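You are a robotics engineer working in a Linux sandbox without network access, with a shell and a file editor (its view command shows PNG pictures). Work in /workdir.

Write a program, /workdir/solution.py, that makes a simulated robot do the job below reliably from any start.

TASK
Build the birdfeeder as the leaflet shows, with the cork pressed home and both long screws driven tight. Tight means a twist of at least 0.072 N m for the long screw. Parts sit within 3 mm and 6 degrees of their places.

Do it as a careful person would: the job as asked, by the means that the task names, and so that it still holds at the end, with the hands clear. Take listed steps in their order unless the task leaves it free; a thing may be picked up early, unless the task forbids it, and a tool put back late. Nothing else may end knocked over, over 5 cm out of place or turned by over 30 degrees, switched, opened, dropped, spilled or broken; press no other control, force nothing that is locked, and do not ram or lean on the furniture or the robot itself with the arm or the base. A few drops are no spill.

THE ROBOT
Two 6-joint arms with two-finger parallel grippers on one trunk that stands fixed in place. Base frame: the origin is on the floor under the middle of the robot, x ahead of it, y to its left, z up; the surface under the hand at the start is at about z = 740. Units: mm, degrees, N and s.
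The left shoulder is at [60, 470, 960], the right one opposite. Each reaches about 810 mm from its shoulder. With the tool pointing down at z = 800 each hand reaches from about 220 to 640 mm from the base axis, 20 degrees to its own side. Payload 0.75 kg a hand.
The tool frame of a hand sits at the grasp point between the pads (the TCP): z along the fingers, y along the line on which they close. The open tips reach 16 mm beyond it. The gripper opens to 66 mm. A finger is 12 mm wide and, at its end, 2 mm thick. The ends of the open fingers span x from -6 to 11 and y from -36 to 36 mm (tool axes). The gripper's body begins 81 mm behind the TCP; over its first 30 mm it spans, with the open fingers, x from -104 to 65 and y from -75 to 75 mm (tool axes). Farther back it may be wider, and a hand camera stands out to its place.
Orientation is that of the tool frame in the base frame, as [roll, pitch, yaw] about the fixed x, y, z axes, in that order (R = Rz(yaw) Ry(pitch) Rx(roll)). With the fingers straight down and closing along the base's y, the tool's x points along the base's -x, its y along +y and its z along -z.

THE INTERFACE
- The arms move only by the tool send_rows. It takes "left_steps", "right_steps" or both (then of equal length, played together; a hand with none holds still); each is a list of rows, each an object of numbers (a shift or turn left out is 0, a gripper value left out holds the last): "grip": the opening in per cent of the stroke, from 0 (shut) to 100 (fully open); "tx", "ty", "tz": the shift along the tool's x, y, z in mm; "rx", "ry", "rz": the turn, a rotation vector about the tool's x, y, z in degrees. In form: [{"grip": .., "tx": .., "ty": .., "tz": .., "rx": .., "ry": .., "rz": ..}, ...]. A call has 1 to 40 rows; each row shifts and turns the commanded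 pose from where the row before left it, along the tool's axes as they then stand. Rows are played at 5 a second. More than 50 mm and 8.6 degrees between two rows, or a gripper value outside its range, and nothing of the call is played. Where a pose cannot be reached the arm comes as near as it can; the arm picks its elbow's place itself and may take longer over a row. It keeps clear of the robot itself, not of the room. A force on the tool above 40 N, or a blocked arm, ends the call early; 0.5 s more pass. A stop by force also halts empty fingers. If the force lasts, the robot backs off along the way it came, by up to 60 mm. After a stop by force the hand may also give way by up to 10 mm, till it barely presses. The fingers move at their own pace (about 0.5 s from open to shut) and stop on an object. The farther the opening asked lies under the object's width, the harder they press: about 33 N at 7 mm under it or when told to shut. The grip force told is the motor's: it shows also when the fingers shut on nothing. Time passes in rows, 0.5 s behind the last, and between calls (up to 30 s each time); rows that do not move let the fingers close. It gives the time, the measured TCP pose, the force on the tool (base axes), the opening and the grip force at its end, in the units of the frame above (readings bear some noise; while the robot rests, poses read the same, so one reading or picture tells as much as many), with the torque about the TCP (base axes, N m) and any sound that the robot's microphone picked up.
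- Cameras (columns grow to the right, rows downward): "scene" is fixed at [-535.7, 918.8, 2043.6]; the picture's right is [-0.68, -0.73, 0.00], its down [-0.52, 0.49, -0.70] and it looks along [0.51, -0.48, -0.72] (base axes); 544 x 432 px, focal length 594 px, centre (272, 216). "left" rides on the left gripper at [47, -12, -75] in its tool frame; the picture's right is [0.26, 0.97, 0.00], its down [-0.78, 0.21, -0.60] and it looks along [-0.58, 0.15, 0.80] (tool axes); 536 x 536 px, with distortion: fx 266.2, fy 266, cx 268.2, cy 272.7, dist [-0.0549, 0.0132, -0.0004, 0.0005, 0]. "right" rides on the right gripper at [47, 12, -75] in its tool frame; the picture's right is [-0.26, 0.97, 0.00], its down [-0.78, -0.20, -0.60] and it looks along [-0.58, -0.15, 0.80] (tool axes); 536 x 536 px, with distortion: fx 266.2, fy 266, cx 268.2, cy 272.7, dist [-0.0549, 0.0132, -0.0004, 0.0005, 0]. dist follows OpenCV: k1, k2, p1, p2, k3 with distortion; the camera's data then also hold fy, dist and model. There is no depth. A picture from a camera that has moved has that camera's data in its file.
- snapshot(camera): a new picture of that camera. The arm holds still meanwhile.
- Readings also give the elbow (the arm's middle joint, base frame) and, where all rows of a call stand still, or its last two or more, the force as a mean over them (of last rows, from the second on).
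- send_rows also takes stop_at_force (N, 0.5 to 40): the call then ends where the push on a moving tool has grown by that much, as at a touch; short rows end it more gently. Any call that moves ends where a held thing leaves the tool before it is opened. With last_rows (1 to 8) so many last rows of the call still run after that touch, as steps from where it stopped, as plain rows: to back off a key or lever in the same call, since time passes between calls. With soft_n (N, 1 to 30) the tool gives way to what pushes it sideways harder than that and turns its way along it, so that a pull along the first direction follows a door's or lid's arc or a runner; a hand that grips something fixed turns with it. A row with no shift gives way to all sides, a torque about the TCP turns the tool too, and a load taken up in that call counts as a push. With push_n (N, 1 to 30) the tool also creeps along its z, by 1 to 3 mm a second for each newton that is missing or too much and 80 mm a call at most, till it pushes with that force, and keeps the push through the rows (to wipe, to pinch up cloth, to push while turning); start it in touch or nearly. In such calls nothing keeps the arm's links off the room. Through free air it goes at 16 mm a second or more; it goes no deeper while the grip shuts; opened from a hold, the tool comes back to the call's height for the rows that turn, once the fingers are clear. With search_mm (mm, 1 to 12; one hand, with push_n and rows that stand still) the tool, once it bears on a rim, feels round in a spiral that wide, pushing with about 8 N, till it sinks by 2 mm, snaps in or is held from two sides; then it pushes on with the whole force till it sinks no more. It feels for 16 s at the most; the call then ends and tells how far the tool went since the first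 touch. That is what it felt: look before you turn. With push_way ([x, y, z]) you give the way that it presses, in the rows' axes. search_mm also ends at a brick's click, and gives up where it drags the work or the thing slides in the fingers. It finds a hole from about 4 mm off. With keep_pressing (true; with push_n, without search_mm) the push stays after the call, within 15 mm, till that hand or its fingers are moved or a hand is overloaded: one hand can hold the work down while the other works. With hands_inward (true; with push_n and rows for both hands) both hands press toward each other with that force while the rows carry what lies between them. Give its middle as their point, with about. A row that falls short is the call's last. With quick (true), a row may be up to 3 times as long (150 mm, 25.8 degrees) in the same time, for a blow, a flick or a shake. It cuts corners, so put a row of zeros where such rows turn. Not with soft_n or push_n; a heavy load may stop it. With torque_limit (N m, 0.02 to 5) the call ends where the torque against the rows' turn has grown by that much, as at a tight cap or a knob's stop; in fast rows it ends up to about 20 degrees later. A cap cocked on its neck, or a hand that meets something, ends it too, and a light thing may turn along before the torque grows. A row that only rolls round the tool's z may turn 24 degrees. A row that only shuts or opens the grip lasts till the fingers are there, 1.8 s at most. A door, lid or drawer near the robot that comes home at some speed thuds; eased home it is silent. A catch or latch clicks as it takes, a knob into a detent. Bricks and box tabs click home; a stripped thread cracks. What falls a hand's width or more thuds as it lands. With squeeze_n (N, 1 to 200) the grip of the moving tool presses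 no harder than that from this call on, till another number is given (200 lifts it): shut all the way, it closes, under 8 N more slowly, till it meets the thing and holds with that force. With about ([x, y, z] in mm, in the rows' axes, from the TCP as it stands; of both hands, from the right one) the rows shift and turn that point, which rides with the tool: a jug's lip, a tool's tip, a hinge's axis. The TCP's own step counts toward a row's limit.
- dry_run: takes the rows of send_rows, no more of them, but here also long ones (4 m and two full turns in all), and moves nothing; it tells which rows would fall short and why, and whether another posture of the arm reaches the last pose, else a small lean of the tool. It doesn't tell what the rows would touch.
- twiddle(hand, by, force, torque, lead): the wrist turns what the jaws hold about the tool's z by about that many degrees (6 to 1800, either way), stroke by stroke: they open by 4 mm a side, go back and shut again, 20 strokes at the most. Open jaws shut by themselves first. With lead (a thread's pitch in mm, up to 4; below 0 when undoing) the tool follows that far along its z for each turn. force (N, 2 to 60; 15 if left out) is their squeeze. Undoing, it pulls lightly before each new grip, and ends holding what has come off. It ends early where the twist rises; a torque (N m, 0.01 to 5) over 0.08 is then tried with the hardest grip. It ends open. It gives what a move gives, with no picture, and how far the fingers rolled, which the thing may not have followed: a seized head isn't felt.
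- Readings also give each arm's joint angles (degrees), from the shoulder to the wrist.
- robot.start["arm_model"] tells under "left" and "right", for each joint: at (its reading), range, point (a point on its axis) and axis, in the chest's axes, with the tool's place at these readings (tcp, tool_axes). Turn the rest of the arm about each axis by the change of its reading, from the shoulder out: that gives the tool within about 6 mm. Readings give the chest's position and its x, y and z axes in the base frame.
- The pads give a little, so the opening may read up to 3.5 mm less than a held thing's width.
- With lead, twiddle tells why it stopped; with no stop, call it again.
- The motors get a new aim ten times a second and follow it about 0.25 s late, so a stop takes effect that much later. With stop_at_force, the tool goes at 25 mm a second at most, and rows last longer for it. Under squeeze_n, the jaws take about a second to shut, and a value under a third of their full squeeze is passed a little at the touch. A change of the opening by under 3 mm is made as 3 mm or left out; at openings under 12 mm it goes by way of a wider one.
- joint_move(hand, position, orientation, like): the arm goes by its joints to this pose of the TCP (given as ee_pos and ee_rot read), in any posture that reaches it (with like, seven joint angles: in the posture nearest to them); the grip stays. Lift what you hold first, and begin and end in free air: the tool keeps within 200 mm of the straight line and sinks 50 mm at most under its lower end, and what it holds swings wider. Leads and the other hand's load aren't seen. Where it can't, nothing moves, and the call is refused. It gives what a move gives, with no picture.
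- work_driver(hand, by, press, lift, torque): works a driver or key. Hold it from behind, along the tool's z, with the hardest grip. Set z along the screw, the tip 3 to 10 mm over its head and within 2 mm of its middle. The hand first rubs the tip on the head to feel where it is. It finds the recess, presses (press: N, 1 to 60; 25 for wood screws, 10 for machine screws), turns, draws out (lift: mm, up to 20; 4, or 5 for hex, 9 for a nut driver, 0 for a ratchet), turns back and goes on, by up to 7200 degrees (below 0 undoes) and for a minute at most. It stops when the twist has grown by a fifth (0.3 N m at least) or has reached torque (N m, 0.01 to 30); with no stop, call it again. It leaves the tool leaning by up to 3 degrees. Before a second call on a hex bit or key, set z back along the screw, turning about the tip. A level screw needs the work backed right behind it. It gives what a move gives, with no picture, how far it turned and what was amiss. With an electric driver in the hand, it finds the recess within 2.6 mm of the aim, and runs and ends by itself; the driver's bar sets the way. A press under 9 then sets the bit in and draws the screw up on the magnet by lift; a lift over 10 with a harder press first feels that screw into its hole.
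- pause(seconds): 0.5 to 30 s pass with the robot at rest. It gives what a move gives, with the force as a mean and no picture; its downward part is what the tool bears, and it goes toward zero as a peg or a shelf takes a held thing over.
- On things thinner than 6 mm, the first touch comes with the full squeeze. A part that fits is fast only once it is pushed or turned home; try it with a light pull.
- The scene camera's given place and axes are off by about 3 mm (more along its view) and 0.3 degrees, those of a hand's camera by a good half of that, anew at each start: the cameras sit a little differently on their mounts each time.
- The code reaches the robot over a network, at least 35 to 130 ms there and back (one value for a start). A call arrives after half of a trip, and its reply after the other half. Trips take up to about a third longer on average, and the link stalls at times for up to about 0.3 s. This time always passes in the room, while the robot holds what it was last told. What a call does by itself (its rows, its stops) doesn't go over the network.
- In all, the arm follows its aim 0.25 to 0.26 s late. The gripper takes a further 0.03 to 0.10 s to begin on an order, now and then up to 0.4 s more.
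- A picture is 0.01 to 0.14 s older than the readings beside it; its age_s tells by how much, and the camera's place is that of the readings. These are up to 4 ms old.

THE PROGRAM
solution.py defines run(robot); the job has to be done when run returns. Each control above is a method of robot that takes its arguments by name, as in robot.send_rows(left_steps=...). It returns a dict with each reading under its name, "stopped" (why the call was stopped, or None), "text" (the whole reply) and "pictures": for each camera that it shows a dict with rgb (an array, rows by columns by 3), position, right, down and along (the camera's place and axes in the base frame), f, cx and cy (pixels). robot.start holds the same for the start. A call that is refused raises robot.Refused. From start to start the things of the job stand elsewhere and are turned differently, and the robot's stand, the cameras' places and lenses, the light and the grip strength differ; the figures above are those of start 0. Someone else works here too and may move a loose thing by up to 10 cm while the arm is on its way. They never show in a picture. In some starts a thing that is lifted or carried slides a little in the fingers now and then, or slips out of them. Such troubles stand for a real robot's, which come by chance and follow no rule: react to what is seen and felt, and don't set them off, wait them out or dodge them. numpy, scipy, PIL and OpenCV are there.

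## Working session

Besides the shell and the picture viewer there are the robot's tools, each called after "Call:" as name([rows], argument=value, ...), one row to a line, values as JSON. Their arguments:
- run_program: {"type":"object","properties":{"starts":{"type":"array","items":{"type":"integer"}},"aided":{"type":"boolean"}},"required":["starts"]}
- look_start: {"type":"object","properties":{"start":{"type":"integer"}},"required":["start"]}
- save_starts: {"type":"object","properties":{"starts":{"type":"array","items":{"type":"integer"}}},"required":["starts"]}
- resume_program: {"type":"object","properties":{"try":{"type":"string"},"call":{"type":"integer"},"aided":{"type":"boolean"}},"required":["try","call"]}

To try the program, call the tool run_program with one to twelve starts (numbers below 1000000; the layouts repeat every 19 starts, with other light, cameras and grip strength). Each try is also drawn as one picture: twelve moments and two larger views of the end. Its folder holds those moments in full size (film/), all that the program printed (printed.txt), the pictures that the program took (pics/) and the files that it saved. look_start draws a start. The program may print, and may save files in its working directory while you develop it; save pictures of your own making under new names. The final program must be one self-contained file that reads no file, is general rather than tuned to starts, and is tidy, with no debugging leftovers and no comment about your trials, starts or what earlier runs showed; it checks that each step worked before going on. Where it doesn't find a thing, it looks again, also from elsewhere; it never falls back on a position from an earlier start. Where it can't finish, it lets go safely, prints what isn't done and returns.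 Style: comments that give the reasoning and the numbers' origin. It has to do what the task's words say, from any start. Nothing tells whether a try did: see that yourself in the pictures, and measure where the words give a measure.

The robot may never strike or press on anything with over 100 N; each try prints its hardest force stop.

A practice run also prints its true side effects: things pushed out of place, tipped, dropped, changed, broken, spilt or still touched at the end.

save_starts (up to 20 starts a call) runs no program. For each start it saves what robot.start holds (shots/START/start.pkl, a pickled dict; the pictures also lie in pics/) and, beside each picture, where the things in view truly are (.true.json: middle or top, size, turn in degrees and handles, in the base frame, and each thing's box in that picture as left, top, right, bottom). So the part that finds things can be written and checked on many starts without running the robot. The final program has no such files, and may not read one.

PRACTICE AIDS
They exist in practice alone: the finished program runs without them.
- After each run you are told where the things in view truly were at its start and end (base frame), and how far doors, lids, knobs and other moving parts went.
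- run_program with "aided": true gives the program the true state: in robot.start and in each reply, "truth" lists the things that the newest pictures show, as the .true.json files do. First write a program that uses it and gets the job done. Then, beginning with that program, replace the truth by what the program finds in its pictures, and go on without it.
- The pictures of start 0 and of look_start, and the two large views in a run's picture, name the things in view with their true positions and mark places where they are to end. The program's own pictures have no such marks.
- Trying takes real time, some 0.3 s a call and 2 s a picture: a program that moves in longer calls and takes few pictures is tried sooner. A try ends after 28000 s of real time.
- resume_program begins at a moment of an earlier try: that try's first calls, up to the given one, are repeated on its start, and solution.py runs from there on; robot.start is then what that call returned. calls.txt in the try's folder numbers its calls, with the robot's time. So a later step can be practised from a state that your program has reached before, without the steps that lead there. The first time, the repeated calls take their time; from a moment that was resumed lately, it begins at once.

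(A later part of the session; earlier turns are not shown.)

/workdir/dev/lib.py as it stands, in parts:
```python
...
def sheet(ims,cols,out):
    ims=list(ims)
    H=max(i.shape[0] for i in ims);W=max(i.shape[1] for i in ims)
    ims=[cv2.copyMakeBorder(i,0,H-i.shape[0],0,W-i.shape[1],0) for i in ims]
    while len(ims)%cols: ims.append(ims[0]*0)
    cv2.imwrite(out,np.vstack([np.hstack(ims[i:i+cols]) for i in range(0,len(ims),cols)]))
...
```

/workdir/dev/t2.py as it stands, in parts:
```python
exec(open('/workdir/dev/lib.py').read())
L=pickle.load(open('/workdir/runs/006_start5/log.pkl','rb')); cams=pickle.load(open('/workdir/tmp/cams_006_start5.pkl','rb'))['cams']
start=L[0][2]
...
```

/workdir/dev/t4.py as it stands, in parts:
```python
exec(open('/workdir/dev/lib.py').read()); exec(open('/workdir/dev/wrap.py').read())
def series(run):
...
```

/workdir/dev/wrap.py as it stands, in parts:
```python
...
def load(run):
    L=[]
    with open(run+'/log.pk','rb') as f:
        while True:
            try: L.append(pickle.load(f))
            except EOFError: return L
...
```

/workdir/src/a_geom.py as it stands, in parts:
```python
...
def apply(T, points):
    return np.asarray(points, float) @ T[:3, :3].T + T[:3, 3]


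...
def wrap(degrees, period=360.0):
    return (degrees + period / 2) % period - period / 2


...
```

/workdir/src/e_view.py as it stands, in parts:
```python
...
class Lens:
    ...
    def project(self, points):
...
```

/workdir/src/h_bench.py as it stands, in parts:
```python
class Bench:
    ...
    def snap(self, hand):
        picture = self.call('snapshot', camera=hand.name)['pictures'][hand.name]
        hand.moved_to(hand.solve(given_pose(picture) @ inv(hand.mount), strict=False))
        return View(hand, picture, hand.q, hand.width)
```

View /workdir/tmp/t.png

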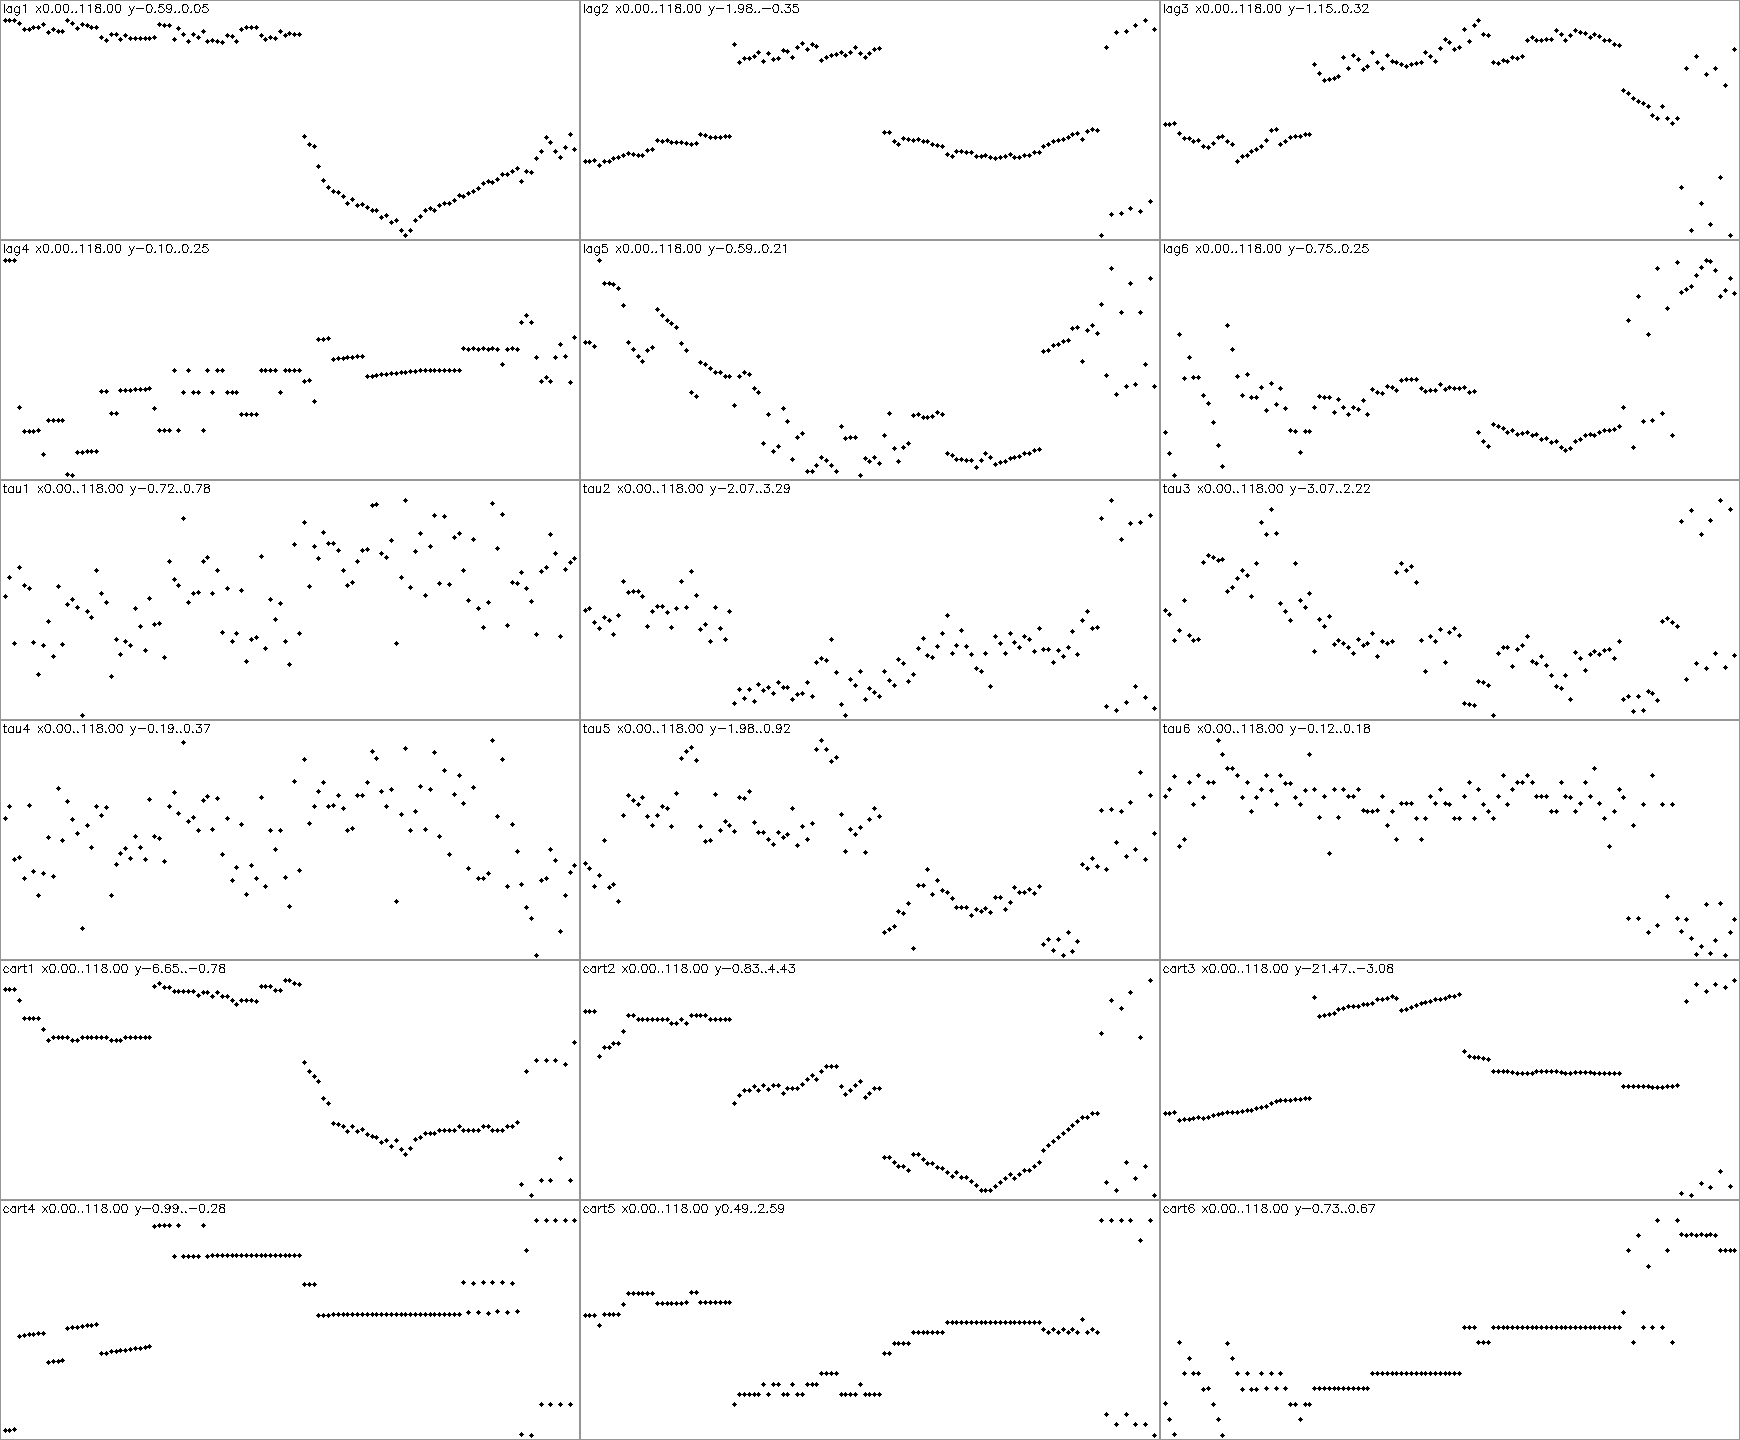

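```bash
cd /workdir
python - <<'E'
import pickle,numpy as np
L=pickle.load(open('/workdir/tmp/lay.pkl','rb'))
short={'feeder base':'B','seed wedge':'W','feeder gable':'G','feeder perch':'P','green feeder roof':'R','feeder hanger':'H','filler cork':'C','clear pane':'p','long screw':'s','electric cross screwdriver':'D'}
for k in sorted(L):
    print(k,' '.join('%s(%d,%d%s,%s)'%(short[t['name']],t['centre'][0],t['centre'][1],',z%d'%t['centre'][2] if short[t['name']]=='P' else '',int(t.get('yaw',999))) for t in sorted(L[k],key=lambda t:t['name']) if t['name'] in short and short[t['name']] not in 'D'))
print(set(t['name'] for k in L for t in L[k]))
E
```

```text
0 p(410,265,-90) p(470,265,-90) B(447,30,-104) G(453,395,-99) G(261,479,-115) H(411,-225,-105) P(215,283,z746,-91) P(368,313,z746,-92) C(216,136,28) R(255,-278,-84) s(480,-160,-90) s(480,-210,-90) W(261,10,-78)
1 p(460,265,-90) p(520,265,-90) B(467,62,90) G(495,433,-121) G(364,489,-107) H(444,-233,-96) P(261,302,z746,-89) P(390,337,z746,-88) C(489,-102,147) R(312,-206,-90) s(530,-160,-90) s(530,-210,-90) W(246,108,-82)
2 p(460,265,-90) p(520,265,-90) B(532,33,-82) G(478,474,-70) G(337,467,-120) H(467,-261,-95) P(246,269,z746,-81) P(349,290,z756,-90) C(592,-157,-120) R(308,-235,-86) s(530,-160,-90) s(530,-210,-90) W(254,-25,-67)
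3 p(460,215,-90) p(520,215,-90) B(498,-21,-175) G(512,352,-63) G(392,377,-83) H(671,-225,-89) P(239,136,z746,-105) P(349,240,z756,-90) C(258,-112,-75) R(367,-282,-108) s(530,-210,-90) s(530,-260,-90) W(408,261,-102)
4 p(510,265,-90) p(570,265,-90) B(511,14,29) G(456,488,-81) G(335,442,-61) H(466,-258,-96) P(341,290,z756,-90) P(463,290,z746,-88) C(322,-8,-100) R(340,-278,-92) s(580,-160,-90) s(580,-210,-90) W(309,90,-73)
5 p(460,315,-90) p(520,315,-90) B(443,48,-79) G(473,521,-72) G(309,494,-82) H(428,-191,-85) P(244,327,z746,-78) P(349,340,z756,-90) C(403,250,-101) R(305,-219,-92) s(530,-110,-90) s(530,-160,-90) W(255,87,-109)
6 p(460,215,-90) p(520,215,-90) B(438,-23,-90) G(499,350,-83) G(273,407,-118) H(708,-209,23) P(394,224,z746,-95) P(349,240,z756,-90) C(390,-194,177) R(333,-361,-113) s(530,-210,-90) s(530,-260,-90) W(247,4,-106)
7 p(460,265,-90) p(520,265,-90) B(487,21,-146) G(554,413,-104) G(449,487,-106) H(463,-308,-93) P(258,306,z746,-93) P(414,294,z746,-87) C(631,-182,-16) R(340,-299,-89) s(530,-160,-90) s(530,-210,-90) W(263,14,-86)
8 p(460,315,-90) p(520,315,-90) B(548,91,-87) G(616,467,-72) G(387,509,-127) H(528,-61,6) P(271,221,z746,-68) P(383,309,z746,-100) C(384,-5,-96) R(345,-216,-86) s(530,-110,-90) s(530,-160,-90) W(275,27,-173)
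9 p(410,215,-90) p(470,215,-90) B(366,-57,-94) G(414,361,-69) G(259,395,-65) H(408,-365,-74) P(188,228,z746,-92) P(324,230,z746,-92) C(418,-236,-179) R(251,-312,-89) s(480,-210,-90) s(480,-260,-90) W(198,43,-91)
10 p(460,315,-90) p(520,315,-90) B(477,77,103) G(541,487,-107) G(423,447,-86) H(461,-195,-98) P(254,378,z746,-105) P(349,340,z756,-90) C(288,-9,-72) R(300,-227,-96) s(530,-110,-90) s(530,-160,-90) W(286,160,-95)
11 p(460,215,-90) p(520,215,-90) B(470,-36,-95) G(457,403,-81) G(317,401,-65) H(637,-126,76) P(257,184,z746,-83) P(400,238,z746,-87) C(262,-120,-20) R(387,-292,-99) s(530,-210,-90) s(530,-260,-90) W(270,-22,-121)
12 p(410,215,-90) p(470,215,-90) B(390,-54,6) G(468,411,-69) G(340,433,-107) H(641,-254,92) P(336,221,z746,-93) P(299,240,z756,-90) C(231,-81,-57) R(276,-347,-109) s(480,-210,-90) s(480,-260,-90) W(208,50,-88)
13 p(460,215,-90) p(520,215,-90) B(473,-37,101) G(605,326,-97) G(436,354,-91) H(447,-276,-97) P(229,250,z746,-95) P(381,217,z746,-97) C(253,-65,-87) R(295,-336,-93) s(530,-210,-90) s(530,-260,-90) W(296,30,-96)
14 p(460,215,-90) p(520,215,-90) B(429,-16,-81) G(533,421,-55) G(264,389,-87) H(446,-258,-83) P(250,210,z746,-73) P(379,244,z746,-91) C(592,11,-2) R(303,-339,-97) s(530,-210,-90) s(530,-260,-90) W(247,-9,-103)
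15 p(510,315,-90) p(570,315,-90) B(537,51,-4) G(651,432,-80) G(509,474,-100) H(512,-234,85) P(275,340,z746,-89) P(445,295,z746,-94) C(363,-7,-125) R(365,-224,-92) s(580,-110,-90) s(580,-160,-90) W(289,132,-87)
16 p(510,265,-90) p(570,265,-90) B(508,32,-96) G(566,476,-120) G(382,471,-89) H(649,-198,-115) P(295,291,z746,-96) P(431,274,z746,-95) C(493,-221,-66) R(346,-261,-94) s(580,-160,-90) s(580,-210,-90) W(324,-26,-58)
17 p(460,265,-90) p(520,265,-90) B(531,47,86) G(589,406,-65) G(381,448,-115) H(447,-173,-116) P(220,287,z746,-93) P(393,301,z746,-80) C(375,-49,-91) R(301,-242,-92) s(530,-160,-90) s(530,-210,-90) W(307,53,-64)
18 p(410,265,-90) p(470,265,-90) B(429,10,-114) G(395,445,-56) G(281,486,-95) H(416,-241,-95) P(205,301,z746,-86) P(333,305,z746,-91) C(245,-129,-18) R(266,-302,-102) s(480,-160,-90) s(480,-210,-90) W(245,53,-87)
{'feeder gable', 'leaflet', 'feeder perch', 'filler cork', 'electric cross screwdriver', 'long screw', 'cross screwdriver', 'seed wedge', 'green feeder roof', 'feeder base', 'feeder hanger', 'clear pane'}
```

```bash
cd /workdir && cat > dev/t8.py <<'E'
exec(open('/workdir/dev/lib.py').read())
L=pickle.load(open('/workdir/runs/006_start5/log.pkl','rb')); cams=pickle.load(open('/workdir/tmp/cams_006_start5.pkl','rb'))['cams']
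ims=[]
for i in (4,19,28,121,138,141,144,189,192):
    (n,p),=L[i][2]['pictures'].items(); lens=Lens(p); im=cv2.resize(cv2.convertScaleAbs(p['rgb'][:,:,::-1],alpha=1.6),None,fx=1.2,fy=1.2,interpolation=cv2.INTER_CUBIC)
    for (x,z),col in (((160,825),(0,255,0)),((160,785),(0,255,255)),((190,740),(0,0,255))):
        P=np.c_[np.full(70,x),np.linspace(-690,690,70),np.full(70,z)]; c=apply(inv(cams[i]),P); c=c[(c[:,2]>20)&(np.abs(c[:,:2]).max(1)<1.2*c[:,2])]
        for u,v in lens.project(c)*1.2: cv2.circle(im,(int(u),int(v)),1,col,-1)
    im=im[::-1,::-1].copy(); cv2.putText(im,str(i),(3,14),0,.5,(0,255,255)); ims.append(im)
sheet(ims,3,'tmp/t.png')
E
python dev/t8.py
```

```text
(no output)
```

View /workdir/tmp/t.png

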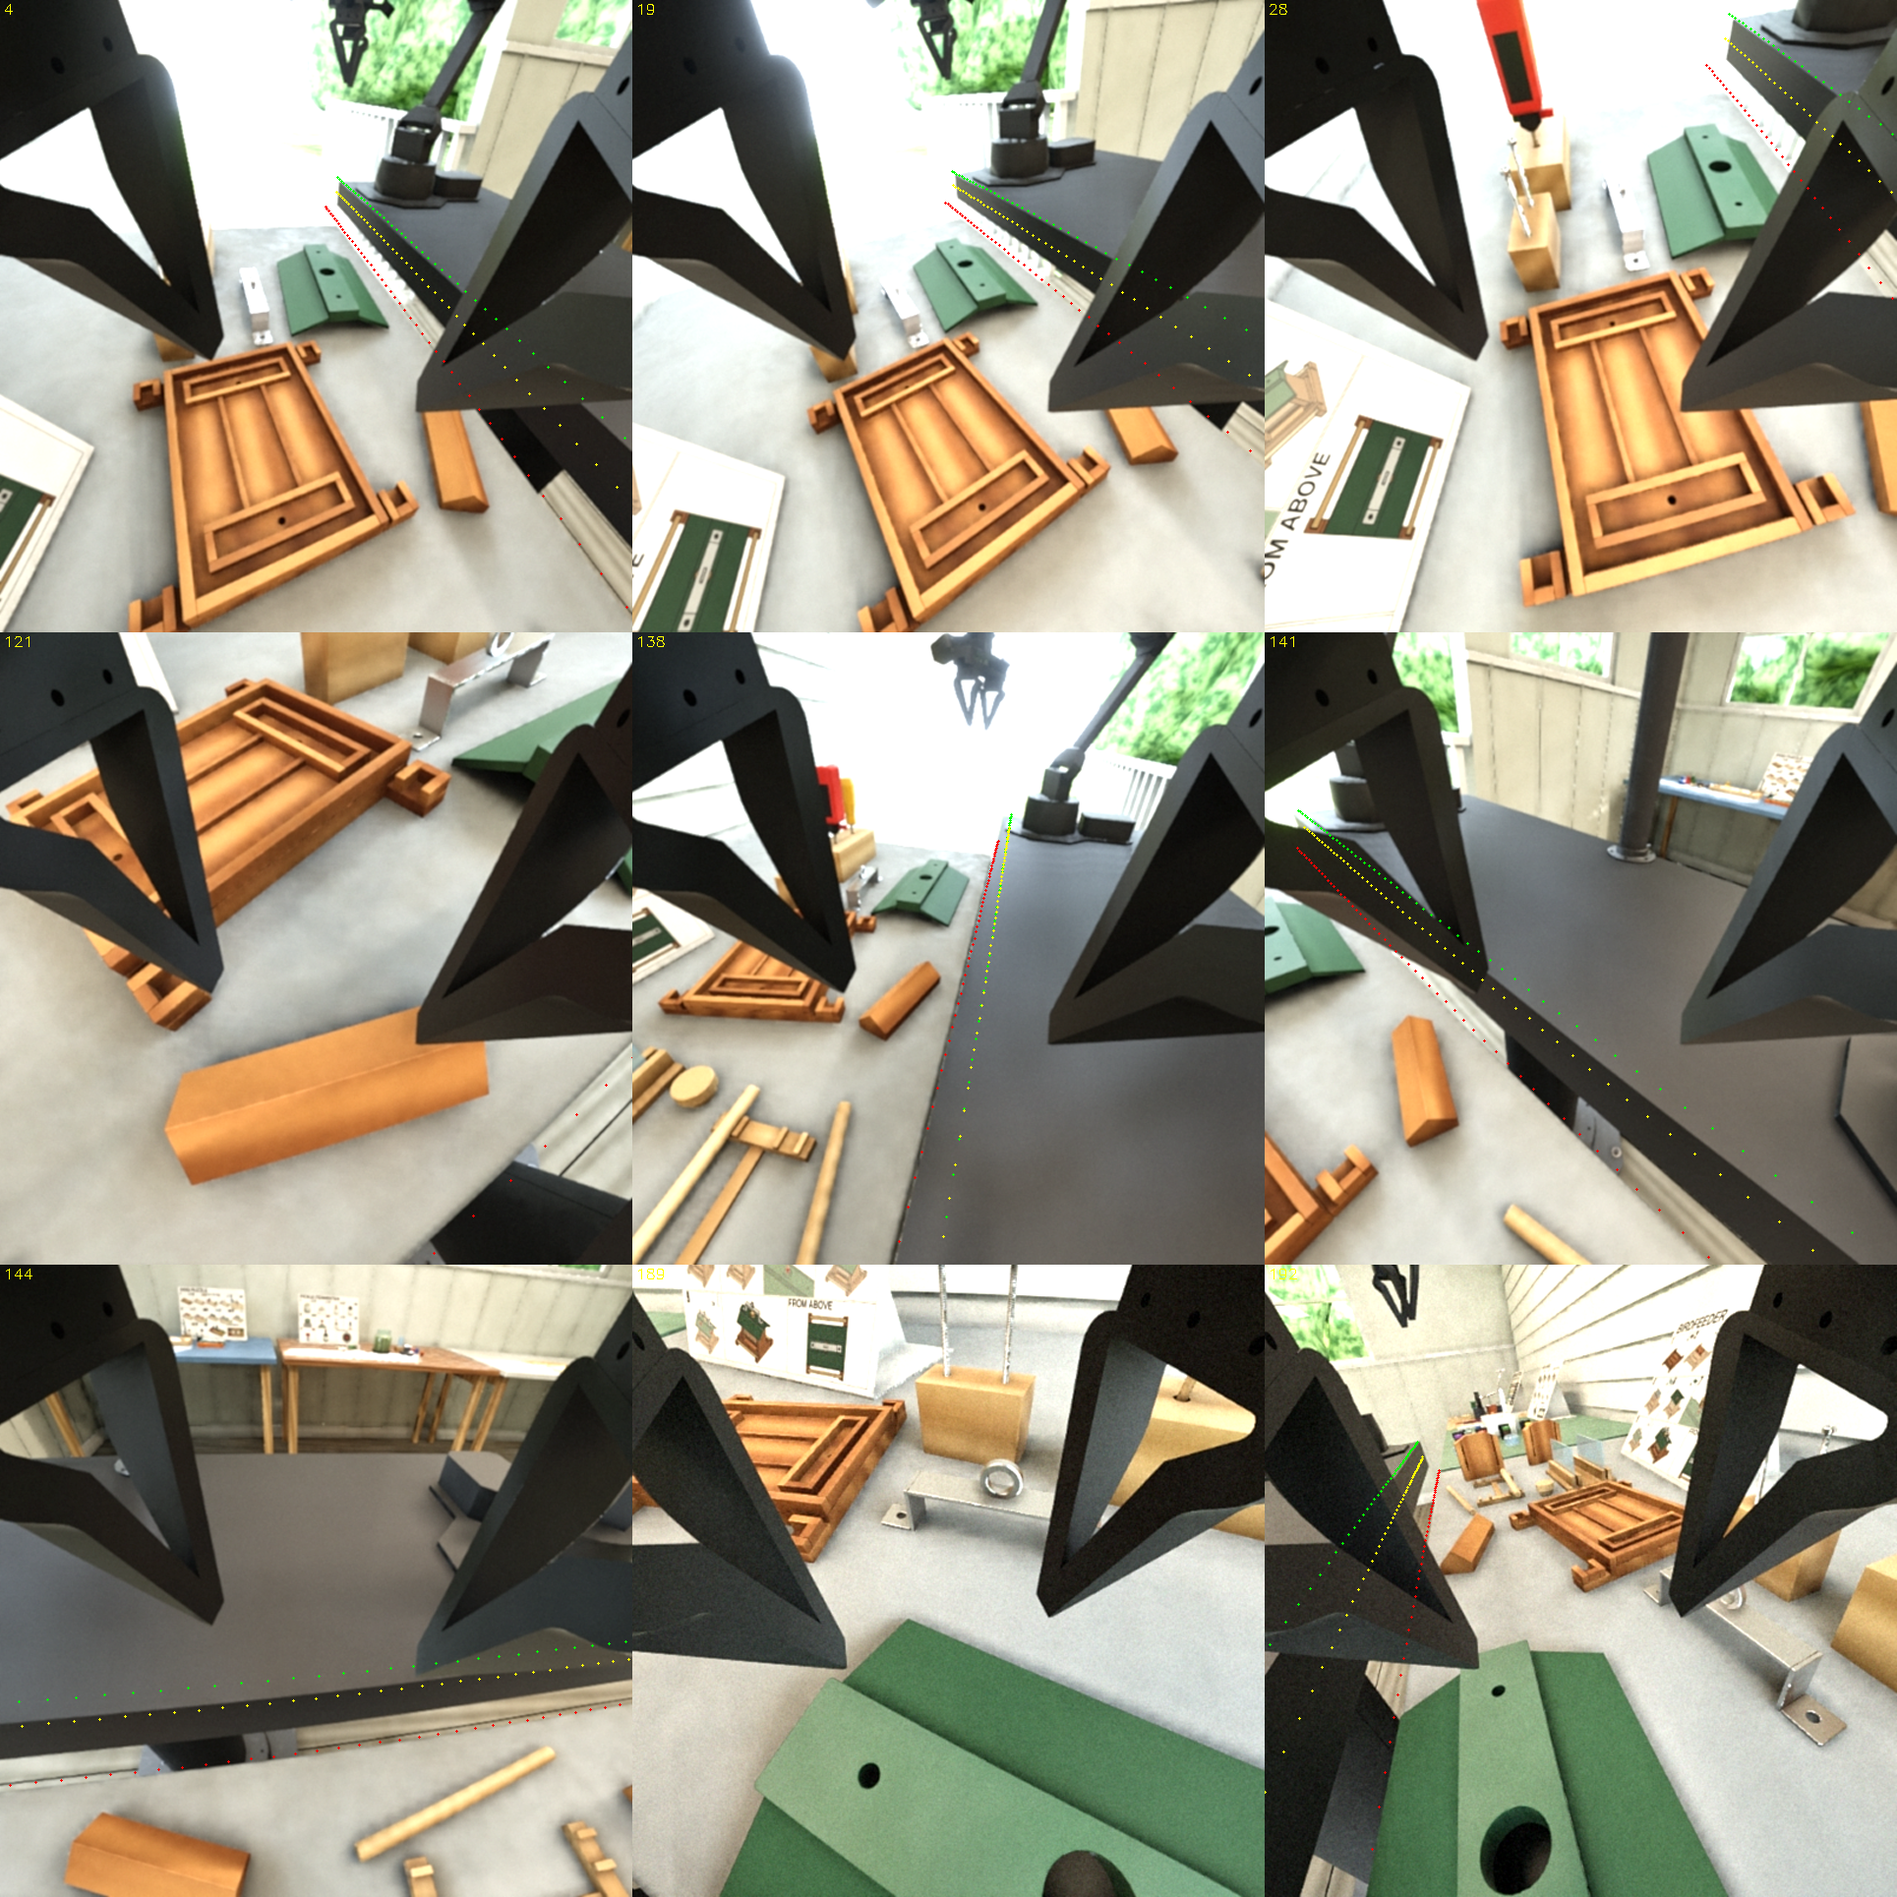

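```bash
cd /workdir && ls -la . src dev && wc -l src/*
```

```text
.:
total 44
drwxr-xr-x  9 agent agent 4096 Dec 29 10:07 .
drwxr-xr-x 22 root  root  4096 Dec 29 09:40 ..
drwxr-xr-x  3 agent agent 4096 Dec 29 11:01 dev
drwxr-xr-x  2 agent agent 4096 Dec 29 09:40 pics
drwxr-xr-x 13 agent agent 4096 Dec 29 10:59 runs
drwxr-xr-x 21 agent agent 4096 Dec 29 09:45 shots
-rw-r--r--  1 agent agent  619 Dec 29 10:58 solution.py
drwxr-xr-x  2 agent agent 4096 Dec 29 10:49 src
drwxr-xr-x  3 agent agent 4096 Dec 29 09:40 start0
drwxr-xr-x  2 agent agent 4096 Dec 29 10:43 tmp

dev:
total 132
drwxr-xr-x 3 agent agent 4096 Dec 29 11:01 .
drwxr-xr-x 9 agent agent 4096 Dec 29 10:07 ..
drwxr-xr-x 2 agent agent 4096 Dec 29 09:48 __pycache__
-rw-r--r-- 1 agent agent 2036 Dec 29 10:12 cal.py
-rw-r--r-- 1 agent agent 6143 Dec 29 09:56 eba.py
-rw-r--r-- 1 agent agent 2430 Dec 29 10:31 fing.py
-rw-r--r-- 1 agent agent  976 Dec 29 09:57 k0.py
-rw-r--r-- 1 agent agent 1141 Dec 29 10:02 k1.py
-rw-r--r-- 1 agent agent 1429 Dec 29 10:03 k2.py
-rw-r--r-- 1 agent agent 2564 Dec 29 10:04 k3.py
-rw-r--r-- 1 agent agent 3803 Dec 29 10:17 k4.py
-rw-r--r-- 1 agent agent 3179 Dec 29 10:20 k5.py
-rw-r--r-- 1 agent agent  958 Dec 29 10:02 kin0.py
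-rw-r--r-- 1 agent agent 1890 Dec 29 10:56 lib.py
-rw-r--r-- 1 agent agent 1688 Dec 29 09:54 m0.py
-rw-r--r-- 1 agent agent 1121 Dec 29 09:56 m1.py
-rw-r--r-- 1 agent agent 4454 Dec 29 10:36 m2.py
-rw-r--r-- 1 agent agent  204 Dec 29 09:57 models.py
-rw-r--r-- 1 agent agent 3785 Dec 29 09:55 pba.py
-rw-r--r-- 1 agent agent 1794 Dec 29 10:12 rect.py
-rw-r--r-- 1 agent agent 2460 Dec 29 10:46 t1.py
-rw-r--r-- 1 agent agent 1164 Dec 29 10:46 t2.py
-rw-r--r-- 1 agent agent  514 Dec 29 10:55 t3.py
-rw-r--r-- 1 agent agent 1338 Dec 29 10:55 t4.py
-rw-r--r-- 1 agent agent 1291 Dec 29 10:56 t5.py
-rw-r--r-- 1 agent agent  630 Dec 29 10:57 t6.py
-rw-r--r-- 1 agent agent  361 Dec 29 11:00 t7.py
-rw-r--r-- 1 agent agent  832 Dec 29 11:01 t8.py
-rw-r--r-- 1 agent agent 3717 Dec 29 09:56 view0.py
-rw-r--r-- 1 agent agent 1838 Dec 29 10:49 wrap.py
-rw-r--r-- 1 agent agent 1265 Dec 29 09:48 xlib.py

src:
total 64
drwxr-xr-x 2 agent agent  4096 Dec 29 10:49 .
drwxr-xr-x 9 agent agent  4096 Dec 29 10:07 ..
-rw-r--r-- 1 agent agent  2349 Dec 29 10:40 a_geom.py
-rw-r--r-- 1 agent agent  8005 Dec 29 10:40 b_shape.py
-rw-r--r-- 1 agent agent  7684 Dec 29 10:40 c_parts.py
-rw-r--r-- 1 agent agent 10563 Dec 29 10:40 d_arm.py
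-rw-r--r-- 1 agent agent 10932 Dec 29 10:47 e_view.py
-rw-r--r-- 1 agent agent  6352 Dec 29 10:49 f_hand.py
-rw-r--r-- 1 agent agent   924 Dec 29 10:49 h_bench.py
   96 src/a_geom.py
  147 src/b_shape.py
  137 src/c_parts.py
  226 src/d_arm.py
  190 src/e_view.py
  130 src/f_hand.py
   22 src/h_bench.py
  948 total
```

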